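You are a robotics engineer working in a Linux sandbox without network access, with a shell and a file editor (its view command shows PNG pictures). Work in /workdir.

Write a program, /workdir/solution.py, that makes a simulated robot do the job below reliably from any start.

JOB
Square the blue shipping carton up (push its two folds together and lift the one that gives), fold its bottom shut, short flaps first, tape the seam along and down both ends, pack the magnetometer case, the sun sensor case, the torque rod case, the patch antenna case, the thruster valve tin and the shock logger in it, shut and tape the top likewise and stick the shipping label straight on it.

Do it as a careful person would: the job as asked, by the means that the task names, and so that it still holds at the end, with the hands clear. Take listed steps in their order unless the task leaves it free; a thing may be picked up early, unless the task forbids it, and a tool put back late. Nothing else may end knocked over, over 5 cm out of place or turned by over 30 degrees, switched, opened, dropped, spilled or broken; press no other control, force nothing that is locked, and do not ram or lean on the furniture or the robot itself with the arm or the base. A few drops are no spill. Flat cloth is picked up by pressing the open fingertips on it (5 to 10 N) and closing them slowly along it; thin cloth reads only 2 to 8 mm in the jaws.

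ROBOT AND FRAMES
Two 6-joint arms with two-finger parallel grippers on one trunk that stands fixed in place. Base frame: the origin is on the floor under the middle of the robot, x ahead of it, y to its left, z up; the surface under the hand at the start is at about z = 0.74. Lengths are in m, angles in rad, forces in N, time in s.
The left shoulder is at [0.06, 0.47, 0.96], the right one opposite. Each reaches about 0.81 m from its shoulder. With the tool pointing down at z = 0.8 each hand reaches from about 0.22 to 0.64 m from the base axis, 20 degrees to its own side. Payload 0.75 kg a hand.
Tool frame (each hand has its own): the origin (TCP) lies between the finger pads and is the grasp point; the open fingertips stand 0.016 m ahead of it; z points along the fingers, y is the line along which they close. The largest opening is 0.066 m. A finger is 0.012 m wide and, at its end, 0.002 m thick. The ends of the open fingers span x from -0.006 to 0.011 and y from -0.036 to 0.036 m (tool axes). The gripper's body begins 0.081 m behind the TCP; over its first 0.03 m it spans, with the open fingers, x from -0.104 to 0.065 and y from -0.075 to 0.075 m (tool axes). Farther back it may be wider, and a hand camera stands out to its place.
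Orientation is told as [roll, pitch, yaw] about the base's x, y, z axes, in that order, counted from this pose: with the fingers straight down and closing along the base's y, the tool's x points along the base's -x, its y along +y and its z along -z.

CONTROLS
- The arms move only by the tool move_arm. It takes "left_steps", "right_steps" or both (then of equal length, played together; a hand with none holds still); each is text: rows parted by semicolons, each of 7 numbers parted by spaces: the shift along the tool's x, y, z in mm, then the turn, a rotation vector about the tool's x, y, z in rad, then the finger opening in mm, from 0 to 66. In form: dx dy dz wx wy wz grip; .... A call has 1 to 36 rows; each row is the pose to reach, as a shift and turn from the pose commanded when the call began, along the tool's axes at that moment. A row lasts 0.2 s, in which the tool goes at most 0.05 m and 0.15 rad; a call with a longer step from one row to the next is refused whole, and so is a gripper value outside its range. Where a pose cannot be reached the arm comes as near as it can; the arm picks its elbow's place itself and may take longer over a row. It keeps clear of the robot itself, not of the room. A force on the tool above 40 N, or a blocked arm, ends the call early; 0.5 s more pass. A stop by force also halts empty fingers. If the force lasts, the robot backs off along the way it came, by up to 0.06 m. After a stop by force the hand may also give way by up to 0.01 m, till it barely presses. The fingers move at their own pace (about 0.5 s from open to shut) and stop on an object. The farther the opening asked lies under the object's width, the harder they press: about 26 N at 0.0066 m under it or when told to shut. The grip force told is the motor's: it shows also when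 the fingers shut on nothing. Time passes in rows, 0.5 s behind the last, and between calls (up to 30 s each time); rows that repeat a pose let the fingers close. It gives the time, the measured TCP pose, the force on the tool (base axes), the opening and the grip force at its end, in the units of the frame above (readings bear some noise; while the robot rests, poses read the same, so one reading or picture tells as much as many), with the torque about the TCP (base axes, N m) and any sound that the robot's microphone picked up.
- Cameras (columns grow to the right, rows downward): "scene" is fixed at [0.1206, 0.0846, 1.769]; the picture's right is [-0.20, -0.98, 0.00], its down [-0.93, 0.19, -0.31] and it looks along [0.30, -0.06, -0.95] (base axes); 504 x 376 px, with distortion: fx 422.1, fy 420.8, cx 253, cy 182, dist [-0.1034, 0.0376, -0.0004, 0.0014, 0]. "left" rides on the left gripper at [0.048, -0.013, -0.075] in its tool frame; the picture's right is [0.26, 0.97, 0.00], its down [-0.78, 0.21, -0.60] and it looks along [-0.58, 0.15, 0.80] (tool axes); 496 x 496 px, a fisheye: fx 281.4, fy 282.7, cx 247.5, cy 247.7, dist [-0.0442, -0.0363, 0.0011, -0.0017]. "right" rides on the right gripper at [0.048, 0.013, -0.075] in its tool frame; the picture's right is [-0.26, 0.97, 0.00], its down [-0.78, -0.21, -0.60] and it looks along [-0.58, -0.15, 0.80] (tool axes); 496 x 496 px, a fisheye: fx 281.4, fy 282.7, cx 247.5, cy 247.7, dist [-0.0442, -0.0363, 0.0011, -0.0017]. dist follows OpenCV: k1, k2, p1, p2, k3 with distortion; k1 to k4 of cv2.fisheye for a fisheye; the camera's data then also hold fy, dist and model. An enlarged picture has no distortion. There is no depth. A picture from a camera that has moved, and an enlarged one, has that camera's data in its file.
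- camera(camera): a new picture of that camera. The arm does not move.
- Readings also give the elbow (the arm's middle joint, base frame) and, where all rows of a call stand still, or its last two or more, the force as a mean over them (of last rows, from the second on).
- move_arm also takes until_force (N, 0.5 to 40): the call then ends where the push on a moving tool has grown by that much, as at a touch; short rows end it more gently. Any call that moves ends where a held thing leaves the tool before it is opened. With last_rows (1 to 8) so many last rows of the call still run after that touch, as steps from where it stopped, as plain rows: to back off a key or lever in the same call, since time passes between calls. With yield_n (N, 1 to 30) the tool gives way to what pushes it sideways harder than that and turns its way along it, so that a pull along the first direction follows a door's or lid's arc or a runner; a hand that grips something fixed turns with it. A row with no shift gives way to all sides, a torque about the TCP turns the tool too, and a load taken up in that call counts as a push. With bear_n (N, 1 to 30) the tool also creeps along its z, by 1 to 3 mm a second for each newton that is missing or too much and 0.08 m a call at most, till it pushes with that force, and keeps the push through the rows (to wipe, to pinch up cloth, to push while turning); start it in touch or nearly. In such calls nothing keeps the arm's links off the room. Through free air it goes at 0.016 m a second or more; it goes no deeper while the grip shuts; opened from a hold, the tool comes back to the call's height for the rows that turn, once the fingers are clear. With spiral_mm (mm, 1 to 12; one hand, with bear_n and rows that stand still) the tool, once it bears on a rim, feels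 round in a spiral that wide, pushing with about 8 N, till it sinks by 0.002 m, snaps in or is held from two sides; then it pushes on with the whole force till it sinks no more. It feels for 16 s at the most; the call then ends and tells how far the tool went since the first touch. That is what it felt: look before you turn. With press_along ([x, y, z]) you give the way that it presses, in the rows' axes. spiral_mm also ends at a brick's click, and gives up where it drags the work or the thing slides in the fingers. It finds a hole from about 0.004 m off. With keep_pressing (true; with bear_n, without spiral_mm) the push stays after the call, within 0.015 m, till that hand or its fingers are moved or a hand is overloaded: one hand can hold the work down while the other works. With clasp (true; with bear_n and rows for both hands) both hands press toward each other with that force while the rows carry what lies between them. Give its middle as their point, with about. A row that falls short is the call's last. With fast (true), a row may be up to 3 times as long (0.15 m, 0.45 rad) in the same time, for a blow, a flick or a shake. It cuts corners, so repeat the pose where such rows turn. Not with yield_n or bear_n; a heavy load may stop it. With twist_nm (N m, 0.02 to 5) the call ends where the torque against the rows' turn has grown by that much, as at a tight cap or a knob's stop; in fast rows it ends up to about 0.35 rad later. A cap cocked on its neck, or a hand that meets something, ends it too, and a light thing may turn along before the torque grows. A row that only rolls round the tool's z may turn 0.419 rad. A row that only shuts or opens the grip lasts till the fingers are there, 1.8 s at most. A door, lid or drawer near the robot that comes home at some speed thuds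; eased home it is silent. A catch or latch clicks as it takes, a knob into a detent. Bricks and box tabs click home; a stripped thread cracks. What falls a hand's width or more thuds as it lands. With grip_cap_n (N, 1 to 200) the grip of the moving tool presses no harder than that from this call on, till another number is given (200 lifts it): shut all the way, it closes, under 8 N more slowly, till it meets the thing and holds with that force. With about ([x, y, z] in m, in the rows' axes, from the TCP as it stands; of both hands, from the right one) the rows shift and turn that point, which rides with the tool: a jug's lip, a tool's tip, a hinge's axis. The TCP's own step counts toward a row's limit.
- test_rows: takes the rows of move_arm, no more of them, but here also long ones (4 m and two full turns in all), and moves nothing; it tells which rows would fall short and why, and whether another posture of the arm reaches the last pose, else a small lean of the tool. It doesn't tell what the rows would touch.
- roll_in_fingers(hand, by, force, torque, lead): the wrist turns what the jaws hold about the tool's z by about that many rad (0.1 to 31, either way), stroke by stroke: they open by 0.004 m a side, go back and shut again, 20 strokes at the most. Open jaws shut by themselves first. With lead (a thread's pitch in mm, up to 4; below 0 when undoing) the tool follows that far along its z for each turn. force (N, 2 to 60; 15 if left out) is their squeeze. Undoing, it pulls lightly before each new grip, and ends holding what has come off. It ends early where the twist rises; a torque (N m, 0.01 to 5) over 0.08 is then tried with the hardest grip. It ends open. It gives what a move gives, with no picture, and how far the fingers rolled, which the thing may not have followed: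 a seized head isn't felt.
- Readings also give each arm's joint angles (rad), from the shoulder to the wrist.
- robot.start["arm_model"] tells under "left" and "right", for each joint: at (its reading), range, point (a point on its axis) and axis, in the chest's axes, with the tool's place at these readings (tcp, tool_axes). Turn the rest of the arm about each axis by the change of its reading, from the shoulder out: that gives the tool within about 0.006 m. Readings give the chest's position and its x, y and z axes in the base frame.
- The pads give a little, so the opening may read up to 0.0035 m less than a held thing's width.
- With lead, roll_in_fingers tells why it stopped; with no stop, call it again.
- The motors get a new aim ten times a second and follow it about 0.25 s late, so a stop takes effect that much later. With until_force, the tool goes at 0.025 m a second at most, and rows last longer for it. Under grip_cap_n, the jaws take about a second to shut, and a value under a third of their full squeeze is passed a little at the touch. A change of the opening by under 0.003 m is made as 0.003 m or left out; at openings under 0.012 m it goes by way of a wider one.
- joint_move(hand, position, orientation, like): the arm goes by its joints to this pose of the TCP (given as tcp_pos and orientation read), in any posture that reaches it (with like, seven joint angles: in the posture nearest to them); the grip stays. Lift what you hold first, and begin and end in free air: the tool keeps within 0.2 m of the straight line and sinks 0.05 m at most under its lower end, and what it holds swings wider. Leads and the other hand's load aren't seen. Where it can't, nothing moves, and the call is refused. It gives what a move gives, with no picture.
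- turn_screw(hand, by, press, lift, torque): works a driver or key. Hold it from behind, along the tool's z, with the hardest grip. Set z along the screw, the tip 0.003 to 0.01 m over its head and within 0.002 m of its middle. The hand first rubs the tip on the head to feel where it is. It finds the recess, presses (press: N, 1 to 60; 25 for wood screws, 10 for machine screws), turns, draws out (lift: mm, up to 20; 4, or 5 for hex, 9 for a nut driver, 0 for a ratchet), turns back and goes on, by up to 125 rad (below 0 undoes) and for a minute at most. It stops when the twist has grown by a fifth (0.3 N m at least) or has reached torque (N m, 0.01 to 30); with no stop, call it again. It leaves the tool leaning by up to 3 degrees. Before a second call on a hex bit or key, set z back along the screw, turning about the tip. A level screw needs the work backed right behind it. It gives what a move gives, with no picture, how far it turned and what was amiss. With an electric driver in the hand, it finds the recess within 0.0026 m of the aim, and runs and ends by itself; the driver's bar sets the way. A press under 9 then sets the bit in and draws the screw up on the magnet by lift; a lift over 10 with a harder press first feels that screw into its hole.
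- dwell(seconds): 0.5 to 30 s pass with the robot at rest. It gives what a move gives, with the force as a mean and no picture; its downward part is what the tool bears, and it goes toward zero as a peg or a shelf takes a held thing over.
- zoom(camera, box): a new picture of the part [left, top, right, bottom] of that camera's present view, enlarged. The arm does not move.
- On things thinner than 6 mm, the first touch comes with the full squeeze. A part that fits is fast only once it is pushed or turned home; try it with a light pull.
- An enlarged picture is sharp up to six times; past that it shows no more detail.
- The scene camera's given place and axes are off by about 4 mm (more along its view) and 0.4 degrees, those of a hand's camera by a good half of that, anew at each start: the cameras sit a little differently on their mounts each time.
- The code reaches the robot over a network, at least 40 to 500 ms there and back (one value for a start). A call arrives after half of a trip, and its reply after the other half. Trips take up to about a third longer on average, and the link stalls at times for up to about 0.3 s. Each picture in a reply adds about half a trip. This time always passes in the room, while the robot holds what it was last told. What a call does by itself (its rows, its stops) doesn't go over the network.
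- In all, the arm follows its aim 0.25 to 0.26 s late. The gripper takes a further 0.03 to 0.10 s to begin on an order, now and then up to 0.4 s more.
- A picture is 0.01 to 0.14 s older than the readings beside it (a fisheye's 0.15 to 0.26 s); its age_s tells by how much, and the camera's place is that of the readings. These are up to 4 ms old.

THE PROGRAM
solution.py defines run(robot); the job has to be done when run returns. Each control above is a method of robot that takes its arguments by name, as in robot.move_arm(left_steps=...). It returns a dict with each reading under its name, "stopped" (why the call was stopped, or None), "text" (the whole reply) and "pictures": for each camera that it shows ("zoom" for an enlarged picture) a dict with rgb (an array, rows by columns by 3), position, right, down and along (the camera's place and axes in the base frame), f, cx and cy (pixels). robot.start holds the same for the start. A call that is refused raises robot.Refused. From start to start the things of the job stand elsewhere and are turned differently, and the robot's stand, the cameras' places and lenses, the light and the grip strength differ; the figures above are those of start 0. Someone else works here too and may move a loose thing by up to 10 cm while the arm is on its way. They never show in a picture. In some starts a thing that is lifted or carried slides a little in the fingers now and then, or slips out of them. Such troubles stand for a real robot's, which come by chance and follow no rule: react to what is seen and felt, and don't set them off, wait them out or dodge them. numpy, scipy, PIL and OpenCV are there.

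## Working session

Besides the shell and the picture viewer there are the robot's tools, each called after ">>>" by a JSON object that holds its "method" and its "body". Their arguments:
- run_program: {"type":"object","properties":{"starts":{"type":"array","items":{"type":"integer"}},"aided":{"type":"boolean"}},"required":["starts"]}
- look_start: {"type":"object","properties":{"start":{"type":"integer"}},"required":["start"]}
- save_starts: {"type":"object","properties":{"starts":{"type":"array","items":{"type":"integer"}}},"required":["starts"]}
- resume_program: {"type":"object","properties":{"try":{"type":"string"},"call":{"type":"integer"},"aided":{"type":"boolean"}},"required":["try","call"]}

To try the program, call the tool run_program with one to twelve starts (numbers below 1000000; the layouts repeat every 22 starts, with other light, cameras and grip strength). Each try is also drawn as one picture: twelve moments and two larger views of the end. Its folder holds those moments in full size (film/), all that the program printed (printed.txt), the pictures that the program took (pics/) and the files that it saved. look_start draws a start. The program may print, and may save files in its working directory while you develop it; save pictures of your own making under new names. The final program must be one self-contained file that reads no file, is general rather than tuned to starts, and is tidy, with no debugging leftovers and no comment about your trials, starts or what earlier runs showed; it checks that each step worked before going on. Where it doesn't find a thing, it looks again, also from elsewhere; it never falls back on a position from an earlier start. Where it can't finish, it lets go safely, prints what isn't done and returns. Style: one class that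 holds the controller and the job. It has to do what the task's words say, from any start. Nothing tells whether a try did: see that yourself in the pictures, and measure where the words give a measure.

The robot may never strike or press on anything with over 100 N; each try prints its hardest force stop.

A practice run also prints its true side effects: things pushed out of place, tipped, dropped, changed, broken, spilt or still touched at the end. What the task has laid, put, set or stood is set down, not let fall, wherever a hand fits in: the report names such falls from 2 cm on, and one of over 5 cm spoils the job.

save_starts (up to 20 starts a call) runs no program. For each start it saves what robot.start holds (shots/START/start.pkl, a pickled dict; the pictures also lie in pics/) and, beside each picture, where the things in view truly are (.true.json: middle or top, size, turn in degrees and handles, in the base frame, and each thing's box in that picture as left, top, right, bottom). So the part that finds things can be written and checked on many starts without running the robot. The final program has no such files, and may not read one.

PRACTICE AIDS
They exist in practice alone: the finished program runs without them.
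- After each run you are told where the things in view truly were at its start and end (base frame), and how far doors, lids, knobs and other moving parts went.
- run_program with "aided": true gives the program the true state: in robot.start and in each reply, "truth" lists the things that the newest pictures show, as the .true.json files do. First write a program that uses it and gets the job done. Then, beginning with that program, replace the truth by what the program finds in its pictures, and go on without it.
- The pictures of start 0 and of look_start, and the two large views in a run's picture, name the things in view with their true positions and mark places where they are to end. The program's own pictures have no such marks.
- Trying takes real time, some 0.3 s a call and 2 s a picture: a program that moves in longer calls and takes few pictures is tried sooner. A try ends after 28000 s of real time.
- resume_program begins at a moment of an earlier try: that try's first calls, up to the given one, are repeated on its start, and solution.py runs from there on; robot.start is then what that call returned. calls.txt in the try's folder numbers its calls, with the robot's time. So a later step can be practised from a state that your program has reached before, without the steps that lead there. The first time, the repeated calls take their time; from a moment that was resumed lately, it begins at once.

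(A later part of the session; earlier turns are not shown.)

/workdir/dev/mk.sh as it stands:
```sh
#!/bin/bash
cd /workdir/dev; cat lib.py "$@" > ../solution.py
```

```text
   why [-1. 20.  0.] left {'room': (0.25), 'reach': (0.137), 'bend': (1.03), 'gap': ((-0.016), 'table', 0)} || {'room': (0.25), 'reach': (0.137), 'bend': (1.03), 'gap': ((-0.016), 'table', 0)}
   why [-1. 46.  0.] left {'room': (0.37), 'reach': (0.137), 'bend': (0.64), 'gap': ((-0.004), 'table', 0)} || {'room': (0.37), 'reach': (0.137), 'bend': (0.64), 'gap': ((-0.004), 'table', 0)}
   why [  1. -35.   0.] left {'room': (0.35), 'reach': (0.163), 'bend': (0.77), 'gap': ((-0.026), 'table', 0)} || {'room': (0.37), 'reach': (0.163), 'bend': (0.77), 'gap': ((-0.026), 'table', 0)}
   why [  1. -20.   0.] left {'room': (0.25), 'reach': (0.161), 'bend': (1.03), 'gap': ((-0.03), 'table', 0)} || {'room': (0.25), 'reach': (0.161), 'bend': (1.03), 'gap': ((-0.03), 'table', 0)}
   why [  1. -46.   0.] left {'room': (0.43), 'reach': (0.155), 'bend': (0.64), 'gap': ((-0.013), 'patch ', 1)} || {'room': (0.35), 'reach': (0.155), 'bend': (0.64), 'gap': ((-0.013), 'patch ', 1)}
   why [  1. -58.   0.] left {'room': (0.45), 'reach': (0.138), 'bend': (0.59), 'gap': ((-0.001), 'table', 0)} || {'room': (0.35), 'reach': (0.138), 'bend': (0.59), 'gap': ((-0.001), 'table', 0)}
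   why [-1. 35.  0.] left {'room': (0.35), 'reach': (0.163), 'bend': (0.77), 'gap': ((-0.005), 'table', 0)} || {'room': (0.37), 'reach': (0.163), 'bend': (0.77), 'gap': ((-0.005), 'table', 0)}
   why [-1. 20.  0.] left {'room': (0.25), 'reach': (0.161), 'bend': (1.03), 'gap': ((-0.016), 'table', 0)} || {'room': (0.25), 'reach': (0.161), 'bend': (1.03), 'gap': ((-0.016), 'table', 0)}
   why [-1. 46.  0.] left {'room': (0.43), 'reach': (0.155), 'bend': (0.64), 'gap': ((-0.004), 'table', 0)} || {'room': (0.35), 'reach': (0.155), 'bend': (0.64), 'gap': ((-0.004), 'table', 0)}
   why [  1. -35.   0.] left {'room': (0.37), 'reach': (0.163), 'bend': (0.77), 'gap': ((-0.026), 'table', 0)} || {'room': (0.23), 'reach': (0.163), 'bend': (0.77), 'gap': ((-0.026), 'table', 0)}
   why [  1. -20.   0.] left {'room': (0.25), 'reach': (0.161), 'bend': (0.99), 'gap': ((-0.03), 'table', 0)} || {'room': (0.23), 'reach': (0.161), 'bend': (0.99), 'gap': ((-0.03), 'table', 0)}
   why [  1. -46.   0.] left {'room': (0.23), 'reach': (0.155), 'bend': (0.64), 'gap': ((-0.013), 'patch ', 1)} || {'room': (0.43), 'reach': (0.155), 'bend': (0.64), 'gap': ((-0.013), 'patch ', 1)}
   why [  1. -58.   0.] left {'room': (0.23), 'reach': (0.138), 'bend': (0.59), 'gap': ((-0.001), 'table', 0)} || {'room': (0.45), 'reach': (0.138), 'bend': (0.59), 'gap': ((-0.001), 'table', 0)}
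   why [-1. 35.  0.] left {'room': (0.37), 'reach': (0.163), 'bend': (0.77), 'gap': ((-0.005), 'table', 0)} || {'room': (0.23), 'reach': (0.163), 'bend': (0.77), 'gap': ((-0.005), 'table', 0)}
   why [-1. 20.  0.] left {'room': (0.25), 'reach': (0.161), 'bend': (0.99), 'gap': ((-0.016), 'table', 0)} || {'room': (0.23), 'reach': (0.161), 'bend': (0.99), 'gap': ((-0.016), 'table', 0)}
   why [-1. 46.  0.] left {'room': (0.23), 'reach': (0.155), 'bend': (0.64), 'gap': ((-0.004), 'table', 0)} || {'room': (0.43), 'reach': (0.155), 'bend': (0.64), 'gap': ((-0.004), 'table', 0)}
   why [  1. -35.   0.] left {'room': (0.27), 'reach': (0.163), 'bend': (0.77), 'gap': ((-0.026), 'table', 0)} || {'room': (0.37), 'reach': (0.163), 'bend': (0.77), 'gap': ((-0.026), 'table', 0)}
   why [  1. -20.   0.] left {'room': (0.25), 'reach': (0.161), 'bend': (1.03), 'gap': ((-0.03), 'table', 0)} || {'room': (0.25), 'reach': (0.161), 'bend': (1.03), 'gap': ((-0.03), 'table', 0)}
   why [  1. -46.   0.] left {'room': (0.43), 'reach': (0.155), 'bend': (0.64), 'gap': ((-0.013), 'patch ', 1)} || {'room': (0.27), 'reach': (0.155), 'bend': (0.64), 'gap': ((-0.013), 'patch ', 1)}
   why [  1. -58.   0.] left {'room': (0.45), 'reach': (0.138), 'bend': (0.59), 'gap': ((-0.001), 'table', 0)} || {'room': (0.27), 'reach': (0.138), 'bend': (0.59), 'gap': ((-0.001), 'table', 0)}
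   why [-1. 35.  0.] left {'room': (0.27), 'reach': (0.163), 'bend': (0.77), 'gap': ((-0.005), 'table', 0)} || {'room': (0.37), 'reach': (0.163), 'bend': (0.77), 'gap': ((-0.005), 'table', 0)}
   why [-1. 20.  0.] left {'room': (0.25), 'reach': (0.161), 'bend': (1.03), 'gap': ((-0.016), 'table', 0)} || {'room': (0.25), 'reach': (0.161), 'bend': (1.03), 'gap': ((-0.016), 'table', 0)}
   why [-1. 46.  0.] left {'room': (0.43), 'reach': (0.155), 'bend': (0.64), 'gap': ((-0.004), 'table', 0)} || {'room': (0.27), 'reach': (0.155), 'bend': (0.64), 'gap': ((-0.004), 'table', 0)}
   why [  1. -35.   0.] left {'room': (0.29), 'reach': (0.163), 'bend': (0.77), 'gap': ((-0.026), 'table', 0)} || {'room': (0.37), 'reach': (0.163), 'bend': (0.77), 'gap': ((-0.026), 'table', 0)}
   why [  1. -20.   0.] left {'room': (0.25), 'reach': (0.161), 'bend': (1.03), 'gap': ((-0.03), 'table', 0)} || {'room': (0.25), 'reach': (0.161), 'bend': (1.03), 'gap': ((-0.03), 'table', 0)}
   why [  1. -46.   0.] left {'room': (0.43), 'reach': (0.155), 'bend': (0.64), 'gap': ((-0.013), 'patch ', 1)} || {'room': (0.29), 'reach': (0.155), 'bend': (0.64), 'gap': ((-0.013), 'patch ', 1)}
   why [  1. -58.   0.] left {'room': (0.45), 'reach': (0.138), 'bend': (0.59), 'gap': ((-0.001), 'table', 0)} || {'room': (0.29), 'reach': (0.138), 'bend': (0.59), 'gap': ((-0.001), 'table', 0)}
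   why [-1. 35.  0.] left {'room': (0.29), 'reach': (0.163), 'bend': (0.77), 'gap': ((-0.005), 'table', 0)} || {'room': (0.37), 'reach': (0.163), 'bend': (0.77), 'gap': ((-0.005), 'table', 0)}
   why [-1. 20.  0.] left {'room': (0.25), 'reach': (0.161), 'bend': (1.03), 'gap': ((-0.016), 'table', 0)} || {'room': (0.25), 'reach': (0.161), 'bend': (1.03), 'gap': ((-0.016), 'table', 0)}
   why [-1. 46.  0.] left {'room': (0.43), 'reach': (0.155), 'bend': (0.64), 'gap': ((-0.004), 'table', 0)} || {'room': (0.29), 'reach': (0.155), 'bend': (0.64), 'gap': ((-0.004), 'table', 0)}
Traceback (most recent call last):
  File "<string>", line 1331, in stages
  File "<string>", line 1366, in up
  File "<string>", line 1187, in carry
  File "<string>", line 949, in approach
  File "<string>", line 1179, in plan
Failed: there is no way to carry the carton

dry end 0 92.59999999999998
real	0m10.753s
user	0m10.375s
sys	0m0.168s
```

```bash
cd /workdir/src; ls -la; wc -l [0-8][0-9]_*.py; cat mk.sh; cat 00_head.py
```

```text
total 128
drwxr-xr-x 3 agent agent  4096 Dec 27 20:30 .
drwxr-xr-x 8 agent agent  4096 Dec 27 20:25 ..
-rw-r--r-- 1 agent agent  7413 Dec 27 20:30 00_head.py
-rw-r--r-- 1 agent agent  5494 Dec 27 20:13 05_shapes.py
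-rw-r--r-- 1 agent agent  9869 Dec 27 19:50 10_sight.py
-rw-r--r-- 1 agent agent 11461 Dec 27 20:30 30_motion.py
-rw-r--r-- 1 agent agent 13890 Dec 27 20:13 40_seeing.py
-rw-r--r-- 1 agent agent  7662 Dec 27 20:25 50_square.py
-rw-r--r-- 1 agent agent  6128 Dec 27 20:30 55_carry.py
-rw-r--r-- 1 agent agent  2967 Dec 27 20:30 60_flaps.py
-rw-r--r-- 1 agent agent  6463 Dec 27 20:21 dev.py
-rwxr-xr-x 1 agent agent  2728 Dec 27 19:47 dry.py
-rw-r--r-- 1 agent agent   463 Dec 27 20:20 dry_more.py
-rwxr-xr-x 1 agent agent   356 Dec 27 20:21 lg.sh
-rwxr-xr-x 1 agent agent    78 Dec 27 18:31 mk.sh
drwxr-xr-x 2 agent agent  4096 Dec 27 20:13 old
-rw-r--r-- 1 agent agent   599 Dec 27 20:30 y.py
-rw-r--r-- 1 agent agent  1376 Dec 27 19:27 y0.py
-rw-r--r-- 1 agent agent  1443 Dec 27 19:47 y1.py
-rw-r--r-- 1 agent agent  2119 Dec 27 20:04 y2.py
  207 00_head.py
  111 05_shapes.py
  184 10_sight.py
  228 30_motion.py
  232 40_seeing.py
  135 50_square.py
  103 55_carry.py
   57 60_flaps.py
 1257 total
#!/bin/bash
cd /workdir/src; cat [0-8][0-9]_*.py dev.py "$@" > ../solution.py
"""Square up, tape, pack and label a shipping carton with two arms.

Poses are 4 x 4 matrices in the base frame. A hand's pose is that of the point between its fingertips.
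"""
import itertools
import math

import cv2
import numpy as np
from scipy.sparse.csgraph import dijkstra
from scipy.spatial.distance import cdist
from scipy.spatial.transform import Rotation

LEFT, RIGHT = HANDS = ("left", "right")
OTHER = {LEFT: RIGHT, RIGHT: LEFT}
UP = np.array([0.0, 0.0, 1.0])
TABLE = 0.74
rad = math.radians


class Failed(Exception):
    """A step of the job could not be done."""


# ---------------------------------------------------------------- geometry

def vec(*values):
    return np.array(values, float)


def unit(v):
    return np.asarray(v, float) / np.linalg.norm(v, axis=-1, keepdims=True)


def heading(angle):
    return vec(math.cos(angle), math.sin(angle), 0)


def azimuth(v):
    return math.atan2(v[1], v[0])


def wrap(angle, period=2 * math.pi):
    return (angle + period / 2) % period - period / 2


def rot(rotvec):
    return cv2.Rodrigues(np.asarray(rotvec, float))[0]


def rotvec(R):
    return Rotation.from_matrix(R).as_rotvec()


def pose(p=(0, 0, 0), R=None):
    T = np.eye(4)
    T[:3, 3] = p
    if R is not None:
        T[:3, :3] = R
    return T


def facing(p, z, x=None, y=None):
    """The pose at p with this z axis and with its x or y axis as near as can be to the one given."""
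    z = unit(z)
    x = unit(np.cross(y if x is None else np.cross(z, x), z))
    return pose(p, np.column_stack([x, np.cross(z, x), z]))


def upright(p, yaw):
    return pose(p, rot(UP * yaw))


def apply(T, points):
    return np.asarray(points, float) @ T[:3, :3].T + T[:3, 3]


def inverse(T):
    return pose(-T[:3, :3].T @ T[:3, 3], T[:3, :3].T)


def shifted(T, by):
    return pose(by) @ T


def backed(T, by):
    """The hand pose drawn back along its fingers."""
    return T @ pose((0, 0, -by))


def turned(T, by, about):
    R = rot(by)
    return pose(about - R @ about, R) @ T


def blend(A, B, t):
    return pose(A[:3, 3] + (B[:3, 3] - A[:3, 3]) * t, A[:3, :3] @ rot(rotvec(A[:3, :3].T @ B[:3, :3]) * t))


def pointing(p, toward, tilt, **axis):
    """A hand at p whose fingers point down, but tilted by so many degrees toward a level direction."""
    return facing(p, toward * math.sin(rad(tilt)) - UP * math.cos(rad(tilt)), **axis)


def apart(A, B):
    """Distance and angle between two poses."""
    return np.linalg.norm(B[:3, 3] - A[:3, 3]), np.linalg.norm(rotvec(A[:3, :3].T @ B[:3, :3]))


# ---------------------------------------------------------------- the arms
# Joints: azimuth, shoulder, elbow, forearm roll, wrist bend, tool roll; right-handed on both arms.

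SHOULDER = {LEFT: vec(0.06, 0.47, 0.96), RIGHT: vec(0.06, -0.47, 0.96)}
JOINT_SIGN = {LEFT: vec(-1, 1, 1, -1, 1, -1), RIGHT: np.ones(6)}
JOINT_LOW = vec(-3.054, -1.815, 0.035, -3.054, -1.833, -3.054)
JOINT_HIGH = vec(3.054, 1.222, 3.107, 3.054, 2.199, 3.054)
PARK = {LEFT: vec(1, -0.75, 2.2, 0, 1.55, 0), RIGHT: vec(-1, -0.75, 2.2, 0, 1.55, 0)}
SWING = vec(0.5, 0.5, 0.4, 0.2, 0.2, 0.15)  # about how far each joint moves the hand, in m a rad
UPPER_ARM, FOREARM, HAND, TIP = vec(0.06, 0, 0.3), 0.3, 0.2157, 0.016
FINGERS_DOWN = np.diag([-1.0, 1.0, -1.0])
OPEN = 0.066
COMPLIANCE = vec(0.0062, 0.005, 0.0045, 0.011, 0.008, 0.05)  # rad a N m
NO_LOAD = (0, (0, 0, 0))


def chain(hand, q):
    """The fingertip pose, and a point on and the axis of each joint."""
    R, frames = np.eye(3), []
    for angle, axis in zip(q, np.eye(3)[[2, 1, 1, 2, 1, 2]]):
        R = R @ rot(axis * angle)
        frames.append((R, R @ axis))
    elbow = SHOULDER[hand] + frames[1][0] @ UPPER_ARM
    wrist = elbow + frames[2][0][:, 2] * FOREARM
    points = np.array([SHOULDER[hand], SHOULDER[hand], elbow, wrist, wrist, wrist])
    return pose(wrist + R[:, 2] * HAND, R), points, np.array([axis for _, axis in frames])


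def forward(hand, q):
    return chain(hand, q)[0]


def joint_room(q):
    return min((q - JOINT_LOW).min(), (JOINT_HIGH - q).min())


def spare_reach(hand, T):
    return np.linalg.norm(UPPER_ARM) + FOREARM - math.dist(backed(T, HAND)[:3, 3], SHOULDER[hand])


def postures(hand, T):
    """The two sets of joint angles that give a fingertip pose, or none if it is too far or too near."""
    w = backed(T, HAND)[:3, 3] - SHOULDER[hand]
    d, upper, crank = np.linalg.norm(w), np.linalg.norm(UPPER_ARM), math.atan2(UPPER_ARM[0], UPPER_ARM[2])
    if not 0.1 < d < upper + FOREARM - 0.003:
        return []
    shoulder = math.atan2(math.hypot(w[0], w[1]), w[2]) - crank
    shoulder -= math.acos((upper ** 2 + d ** 2 - FOREARM ** 2) / (2 * upper * d))
    elbow = math.pi + crank - math.acos((upper ** 2 + FOREARM ** 2 - d ** 2) / (2 * upper * FOREARM))
    M = (rot(UP * azimuth(w)) @ rot((0, shoulder + elbow, 0))).T @ T[:3, :3]
    q = vec(azimuth(w), shoulder, elbow, math.atan2(M[1, 2], M[0, 2]), math.acos(np.clip(M[2, 2], -1, 1)),
            math.atan2(M[2, 1], -M[2, 0]))
    return sorted([q, wrap(q * vec(1, 1, 1, 1, -1, 1) + vec(0, 0, 0, math.pi, 0, math.pi))], key=lambda q: abs(q[3]))


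def solve(hand, T, near=None):
    """Joint angles within their limits for a fingertip pose, nearest to the ones given, or None."""
    if near is None:
        return next((q for q in postures(hand, T) if joint_room(q) > 0.12), None)
    q = min((near + wrap(q - near) for q in postures(hand, T)), key=lambda q: np.abs(q - near).sum(), default=None)
    return q if q is not None and joint_room(q) > 0.03 else None


def rehearse(hand, poses, gap=None, start=None, least=0):
    """How easily an arm follows poses, from 0 (not at all) to 1, and the joint angles to begin with.

    What counts is the least of its room in the joints, its spare reach, the bend of its wrist and its gap to things.
    """
    best, steps = (0, None), [(poses[0], True)]
    for A, B in zip(poses, poses[1:]):
        parts = 1 + int(np.dot(apart(A, B), (16, 4)))
        steps += [(blend(A, B, k / parts), False) for k in range(1, parts)] + [(B, True)]
    for q in postures(hand, poses[0]) if start is None else [start]:
        first, ease = q, 1 - 0.01 * np.abs(q[3::2]).sum()
        for T, key in steps:
            q = solve(hand, T, q)
            if q is None:
                break
            ease = min(ease, joint_room(q) / 0.3, spare_reach(hand, T) / 0.04, q[4] * np.sign(first[4]) / 0.25,
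                       gap(q) / 0.02 if gap and key else 1)
            if ease <= max(best[0], least):
                break
        else:
            best = ease, first
    return best


def drag(hand, q, side, load):
    """How far each motor's aim has to lead its joint to bear the arm's weight and a load, and to beat friction."""
    T, points, axes = chain(hand, q)
    masses = (((points[1] + points[2]) / 2, 1.2, 2), ((points[2] + points[3]) / 2, 0.9, 3), (points[3], 0.5, 4),
              (apply(T, (-0.01, 0, 0.08 - HAND)), 0.9, 6))
    weight = sum((np.cross(at - points, -9.81 * mass * UP) * axes).sum(1) * (np.arange(6) < borne_by)
                 for at, mass, borne_by in masses)
    carried = (np.cross(apply(T, load[1]) - points, -9.81 * load[0] * UP) * axes).sum(1)
    friction = vec(2.7, 10 + 0.85 * abs(weight[1]) + 2.5 * abs(carried[1]), 9.6, 3.2, 4.8, 3.6)
    return (friction * side - vec(0, 2.3, 1.4, 11, 6, 0) * weight) / 1000 - vec(0, 0.0049, 0.0105, 0, 0, 0) * carried
```

```bash
cd /workdir/src; cat 05_shapes.py 30_motion.py
```

```text
# ---------------------------------------------------------------- shapes
# The robot is a set of balls (x, y, z, radius). A thing is a set of boxes, each its middle and three half edges.

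CORNERS = np.array([(x, y, z) for x in (-1, 1) for y in (-1, 1) for z in (-1, 1)])
EDGES = np.array([(a, b) for a in range(8) for b in range(a) if a ^ b in (1, 2, 4)])


def beads(*capsules):
    """Balls strung closely along capsules that are given as (from, to, radius)."""
    return np.array([[*p, r] for a, b, r in capsules
                     for p in np.linspace(a, b, 1 + math.ceil(math.dist(a, b) / max(r, 0.012)))])


def box(middle, size):
    return np.array([[middle, *np.diag(size) / 2]], float)


def placed(T, boxes):
    return np.concatenate([apply(T, boxes[:, :1]), boxes[:, 1:] @ T[:3, :3].T], axis=1)


def drum(middle, radius, height, sides=24):
    slat = box((0, 0, 0), (2 * radius * math.cos(math.pi / sides / 2), 2 * math.pi * radius / sides, height))
    return np.vstack([placed(upright(middle, 2 * math.pi * k / sides), slat) for k in range(sides // 2)])


def corners(boxes):
    return boxes[:, :1] + CORNERS @ boxes[:, 1:]


def balls_round(boxes, radius=0.012):
    """Balls along the edges of boxes."""
    return beads(*[(a, b, radius) for a, b in corners(boxes)[:, EDGES].reshape(-1, 2, 3)]) * (1, 1, 1, 0.3)


def clearance(balls, boxes):
    half = np.linalg.norm(boxes[:, 1:], axis=2)
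    axes = boxes[:, 1:] / half[..., None]
    local = (balls[:, :3] @ axes.reshape(-1, 3).T).reshape(len(balls), -1, 3) - (axes * boxes[:, :1]).sum(2)
    return (np.linalg.norm(np.maximum(np.abs(local) - half, 0), axis=2) - balls[:, 3:]).min()


FINGER = beads(((0.002, 0.001, -0.006), (-0.018, 0.01, -0.05), 0.007),
               ((0.002, 0.001, -0.006), (0.01, 0.01, -0.05), 0.007),
               ((-0.018, 0.01, -0.05), (-0.028, 0.018, -0.085), 0.012),
               ((0.01, 0.01, -0.05), (0.012, 0.018, -0.085), 0.012))
PALM = beads(((-0.022, -0.06, -0.112), (-0.022, 0.06, -0.112), 0.015),
             ((0.01, -0.06, -0.112), (0.01, 0.06, -0.112), 0.015),
             ((-0.004, 0, -0.135), (0, 0, -0.2), 0.04),
             ((-0.04, 0, -0.145), (-0.086, 0, -0.13), 0.03),
             ((0.03, 0, -0.115), (0.05, 0, -0.098), 0.016))


def finger_balls(opening):
    finger = FINGER + (0, opening / 2, 0, 0)
    return np.vstack([finger, finger * (1, -1, 1, 1)])


def arm_balls(hand, q, opening, *held):
    """The fingers, the rest of the gripper, what it holds, and the arm."""
    T, (shoulder, _, elbow, wrist, _, _), _ = chain(hand, q)
    near = np.vstack([finger_balls(opening), PALM, *held])
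    links = np.vstack([np.linspace(shoulder, elbow, 7), np.linspace(elbow, wrist, 9)])
    return np.vstack([np.c_[apply(T, near[:, :3]), near[:, 3]], np.c_[links, [0.06] * 8 + [0.04] * 8]])


# The carton's frame lies in its middle, x along its length and z toward the flaps that are worked on.
# Its sides are counted from the long one at -y, anticlockwise. Flaps are at 0 when straight and at 90 degrees when shut.
CARD, LENGTH, WIDTH, FLAP = 0.0035, 0.24, 0.17, 0.0855
HINGE, SLOT = (0.0505, 0.047), (0.0024, 0.004)
SQUARE = rad(90)
ASTRIDE = 0.036  # the opening with which the fingers span a fold


def carton_boxes(shear, upper, lower):
    side = WIDTH * heading(shear)
    nooks = np.array([vec(x * LENGTH, 0, 0) + y * side for x, y in ((-1, -1), (1, -1), (1, 1), (-1, 1))]) / 2
    boxes = []
    for i, (a, b) in enumerate(zip(nooks, np.roll(nooks, -1, 0))):
        along = unit(b - a)
        out = vec(along[1], -along[0], 0)
        middle = (a + b + out * CARD) / 2
        boxes.append([middle, (b - a) / 2 + along * 0.001, UP * HINGE[i % 2], out * CARD / 2])
        for z, angle in ((UP, upper[i]), (-UP, lower)):
            flap = (z * math.cos(angle) - out * math.sin(angle)) * FLAP / 2
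            boxes.append([middle + z * HINGE[i % 2] + flap, (b - a) / 2 - along * SLOT[i % 2], flap,
                          (out * math.cos(angle) + z * math.sin(angle)) * CARD / 2])
    return np.array(boxes)


CARTON, GUN, LABEL = "carton", "tape gun", "shipping label"
ITEMS = {"magnetometer case": (0.075, 0.05, 0.028), "sun sensor case": (0.07, 0.045, 0.026),
         "torque rod case": (0.1, 0.028, 0.028), "patch antenna case": (0.055, 0.052, 0.022),
         "thruster valve tin": (0.048, 0.048, 0.032), "shock logger": (0.06, 0.036, 0.02)}
MAGNETOMETER, SUN_SENSOR, ROD, ANTENNA, TIN, LOGGER = ITEMS
ROLLER = vec(0.141, -0.049, 0)
SHAPES = {name: box((0, 0, 0), size) for name, size in ITEMS.items()}
SHAPES[TIN] = drum((0, 0, 0), ITEMS[TIN][0] / 2, ITEMS[TIN][2])
SHAPES[LABEL] = box((0, 0, 0), (0.114, 0.076, 0.0004))
SHAPES[GUN] = np.vstack([box((-0.0866, -0.017, 0.001), (0.13, 0.0185, 0.03)), drum((0.037, 0.01, 0), 0.053, 0.0535),
                         drum(ROLLER, 0.0115, 0.0565, 8),
                         placed(upright((0.092, 0.016, 0), rad(-61)), box((0, 0, 0), (0.078, 0.001, 0.053))),
                         placed(upright((0.13, -0.029, 0), rad(-29)), box((0, 0, 0), (0.045, 0.001, 0.053)))])
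OUTLINES = {**SHAPES, **{name: box((0, 0, 0), np.subtract(size, 0.0016)) for name, size in ITEMS.items()},
            TIN: drum((0, 0, ITEMS[TIN][2] / 2 - 0.0005), ITEMS[TIN][0] / 2, 0.001)}
HEIGHTS = {GUN: 0.029, LABEL: 0.075, **{name: size[2] / 2 for name, size in ITEMS.items()}}
FEEDER = box((0.028, 0, -0.039), (0.125, 0.125, 0.074))
PLATFORM = box((-0.12, 0, 0.533), (0.6, 1.4, 0.6))
WORKTOP = ((0.2, -0.72), (0.85, 0.72))

class Packer:
    """The controller and the job."""

    def __init__(self, robot):
        self.robot = robot
        self.reading = robot.start
        self.state = np.zeros(sum(len(spread) for spread in SPREADS.values()))
        self.doubt = np.diag(np.concatenate(list(SPREADS.values())) ** 2)
        self.base, self.lower_flaps, self.packed, self.ease = {}, 0, [], 0
        self.fixtures = {"platform": PLATFORM, "table": box((0.7, 0, TABLE - 0.1), (1.1, 2.4, 0.2))}
        self.held = {hand: [] for hand in HANDS}
        self.grip = {hand: OPEN for hand in HANDS}
        self.load = {hand: NO_LOAD for hand in HANDS}
        self.sent, self.joints, self.side, self.stance = {}, {}, {}, {}
        self.lenses = robot.start["pictures"]
        self.mounts = {hand: inverse(self.read_pose(hand)) @ camera_pose(self.lenses[hand]) for hand in HANDS}
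        self.random = np.random.default_rng(0)
        for hand in HANDS:
            self.hold_still(hand)

    # ------------------------------------------------------------ moving

    def call(self, control, **arguments):
        reply = getattr(self.robot, control)(**arguments)
        if "left_tcp_pos" in reply:
            self.reading = reply
        return reply

    def read_pose(self, hand):
        R = Rotation.from_euler("xyz", self.reading[hand + "_orientation"]).as_matrix() @ FINGERS_DOWN
        return backed(pose(self.reading[hand + "_tcp_pos"], R), -TIP)

    def read_joints(self, hand):
        q = np.delete(self.reading[hand + "_joint angles"], 2) * JOINT_SIGN[hand]
        exact = solve(hand, self.read_pose(hand), q)
        return q if exact is None else exact

    def hold_still(self, hand):
        """Command the hand to stay where it is, so that the pose that further rows start from is known."""
        q = self.joints[hand] = self.read_joints(hand)
        self.side[hand] = np.zeros(6)
        self.sent[hand] = forward(hand, q + drag(hand, q, self.side[hand], self.load[hand]))
        T = backed(self.sent[hand], TIP)
        self.call("joint_move", hand=hand, position=T[:3, 3].tolist(), like=np.insert(q * JOINT_SIGN[hand], 2, 0).tolist(),
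                  orientation=Rotation.from_matrix(T[:3, :3] @ FINGERS_DOWN).as_euler("xyz").tolist())

    def offsets(self, hand):
        return self.state[PART["zero", hand]] + self.state[PART["play", hand]]

    def at(self, hand):
        """Where the hand truly is."""
        return forward(hand, self.read_joints(hand) + self.offsets(hand))

    def aim(self, hand):
        """Where the hand was last told to be."""
        return forward(hand, self.joints[hand] + self.offsets(hand))

    def lag(self, hand):
        """How far something holds the fingertips off their aim."""
        return self.at(hand)[:3, 3] - self.aim(hand)[:3, 3]

    def gap(self, hand):
        return self.reading[hand + "_finger_gap"]

    def send(self, rows, **options):
        """Play rows of (joint angles, opening) for one hand or both. Tells whether they ran to their end."""
        aims = {}
        for hand in rows:
            aims[hand] = [(self.sent[hand], self.grip[hand])]
            for q, opening in rows[hand]:
                self.side[hand] = np.clip(self.side[hand] + (q - self.joints[hand]) / 0.0015, -1, 1)
                self.joints[hand], self.grip[hand] = q, opening
                aims[hand].append((forward(hand, q + drag(hand, q, self.side[hand], self.load[hand])), opening))
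        fine = {hand: [] for hand in rows}
        for i in range(len(aims[hand]) - 1):
            steps = [apart(backed(a[i][0], TIP), backed(a[i + 1][0], TIP)) for a in aims.values()]
            parts = 1 + int((np.array(steps) / (0.048, 0.145)).max())
            for hand, a in aims.items():
                fine[hand] += [(blend(a[i][0], a[i + 1][0], (k + 1) / parts), a[i + 1][1]) for k in range(parts)]
        for first in range(0, len(fine[hand]), 36):
            text = {}
            for hand in rows:
                origin, lines = inverse(backed(self.sent[hand], TIP)), []
                for T, opening in fine[hand][first:first + 36]:
                    step = origin @ backed(T, TIP)
                    numbers = [*step[:3, 3] * 1000, *rotvec(step[:3, :3]), min(opening, OPEN) * 1000]
                    lines.append(" ".join(f"{n:.5f}" for n in numbers))
                    self.sent[hand] = T
                text[hand + "_steps"] = "; ".join(lines)
            if self.call("move_arm", **text, **options)["stopped"]:
                for hand in rows:
                    self.hold_still(hand)
                return False
        return True

    def move(self, paths, speed=0.15, rest=0, **options):
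        """Lead one hand or both through key poses, each a pose or a pair of pose and opening."""
        keys = {}
        for hand, path in paths.items():
            keys[hand] = [(self.aim(hand), self.grip[hand])]
            for key in path if isinstance(path, list) else [path]:
                keys[hand].append(key if isinstance(key, tuple) else (key, keys[hand][-1][1]))
        rows = {hand: [(self.joints[hand], None)] for hand in paths}
        for i in range(len(keys[hand]) - 1):
            steps = [apart(k[i][0], k[i + 1][0]) for k in keys.values()]
            parts = 1 + int((np.array(steps) / (0.2 * speed, min(0.125, 1.2 * speed))).max())
            for hand, k in keys.items():
                for part in range(parts):
                    T = blend(k[i][0], k[i + 1][0], (part + 1) / parts)
                    q = solve(hand, T, rows[hand][-1][0] + self.offsets(hand))
                    if q is None:
                        raise Failed(f"the {hand} hand can't reach {np.round(T[:3, 3], 2)}")
                    rows[hand].append((q - self.offsets(hand), k[i + 1][1]))
        return self.send({hand: r[1:] + r[-1:] * rest for hand, r in rows.items()}, **options)

    def pressing(self, hand, T, force):
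        """The aim that makes the soft arm push with a force while its fingertips are at a pose."""
        q = solve(hand, T, self.posture(hand))
        if q is None:
            return T
        _, points, axes = chain(hand, q)
        return forward(hand, q + COMPLIANCE * (np.cross(T[:3, 3] - points, force) * axes).sum(1))

    def set_grip(self, openings, **options):
        return self.send({hand: [(self.joints[hand], g)] * 3 for hand, g in openings.items()}, **options)

    # ------------------------------------------------------------ finding a way

    def surroundings(self, *but):
        """The boxes of all that is known to stand about, save the things named."""
        return np.vstack([boxes for name, boxes in self.fixtures.items() if name not in but]
                         + [self.boxes(name) for name in self.base if name not in but])

    def posture(self, hand):
        return self.joints[hand] + self.offsets(hand)

    def room(self, hand, *but, opening=None):
        """A function that tells how far the arm, at some joint angles, keeps from all but the things or the arm named."""
        boxes, other = self.surroundings(*but), OTHER[hand]
        other = arm_balls(other, PARK[other] if other in but else self.posture(other), self.grip[other], *self.held[other])

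        def gap(q):
            balls = arm_balls(hand, q, self.grip[hand] if opening is None else opening, *self.held[hand])
            return min(clearance(balls, boxes), (cdist(balls[:, :3], other[:, :3]) - balls[:, 3:] - other[:, 3]).min())
        return gap

    def way(self, hand, goal, opening):
        """The shortest clear way to some joint angles that is found among postures round its two ends."""
        start, gap = self.posture(hand), self.room(hand, opening=opening)
        ends = [(forward(hand, q), q, gap(q)) for q in (start, goal)]

        def clear(q):
            T = forward(hand, q)
            needed = min(0.035, *[own - 0.004 + 0.2 * np.dot(apart(T, end), (1, 0.1)) for end, _, own in ends])
            return joint_room(q) > 0.03 and gap(q) > needed

        def stops():
            for end, q, _ in ends:
                for by in (0.06, 0.12, 0.2):
                    for T in (backed(end, by), shifted(end, UP * by), shifted(backed(end, by), UP * by)):
                        yield solve(hand, T, q)
            for _ in range(60):
                q = start + (goal - start) * self.random.random()
                q[:3] += (PARK[hand] - q)[:3] * self.random.random(3) ** 2
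                yield q + self.random.normal(0, 0.2, 6)

        nodes, checked, more = [start, goal], {}, stops()
        while True:
            cost = cdist(np.multiply(nodes, SWING), np.multiply(nodes, SWING)) + 0.05
            for pair, good in checked.items():
                cost[pair] *= good
            before, route = dijkstra(cost, indices=0, return_predecessors=True)[1], [1]
            while route[0] > 0:
                route.insert(0, before[route[0]])
            if route[0] < 0:
                fresh = [q for q in more if q is not None and clear(q)]
                if not fresh:
                    return None
                nodes += fresh
                continue
            for pair in zip(route, route[1:]):
                if pair not in checked:
                    checked[pair] = all(map(clear, np.linspace(*[nodes[i] for i in pair], 3 + int(cost[pair] / 0.02))))
                if not checked[pair]:
                    break
            else:
                return [nodes[i] for i in route]

    def travel(self, hand, goal, opening=None, near=None, speed=0.2):
        """Take the hand through free air to a pose or to joint angles."""
        q = goal if np.ndim(goal) == 1 else solve(hand, goal, near)
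        opening = self.grip[hand] if opening is None else opening
        way = q is not None and self.way(hand, q, opening)
        if not way:
            raise Failed(f"there is no clear way for the {hand} hand")
        self.forget(("play", hand))
        rows = []
        for a, b in zip(way, way[1:]):
            poses = [forward(hand, q) for q in np.linspace(a, b, 9)]
            parts = 1 + int(8 * (np.array(list(map(apart, poses, poses[1:]))) / (0.2 * speed, 0.65 * speed)).max())
            rows += [(q - self.offsets(hand), opening) for q in np.linspace(a, b, parts + 1)[1:]]
        if not self.send({hand: rows}):
            raise Failed(f"the {hand} hand was stopped on its way")

    def park(self, *hands):
        for hand in hands:
            if np.abs(self.joints[hand] - PARK[hand]).max() > 0.2:
                self.travel(hand, PARK[hand])

    def easiest(self, what, choices, paths, *but, opening=None):
        """Of several choices the one whose paths, given for each hand, are easiest; the earlier of equal ones.

        Gives that choice and, for each hand, the joint angles to begin with; self.ease tells how easy it is.
        """
        gaps = {hand: self.room(hand, *HANDS, *but, opening=opening) for hand in HANDS}
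        best = 0, None, None
        for choice in choices:
            tried = {hand: rehearse(hand, poses, gaps[hand], least=best[0]) for hand, poses in paths(choice).items()}
            ease = min(ease for ease, _ in tried.values())
            if ease > best[0] * 1.05:
                best = ease, choice, {hand: q for hand, (_, q) in tried.items()}
            if ease > 0.9:
                break
        if not best[0]:
            raise Failed(f"there is no room to {what}")
        self.ease = best[0]
        return best[1:]
```

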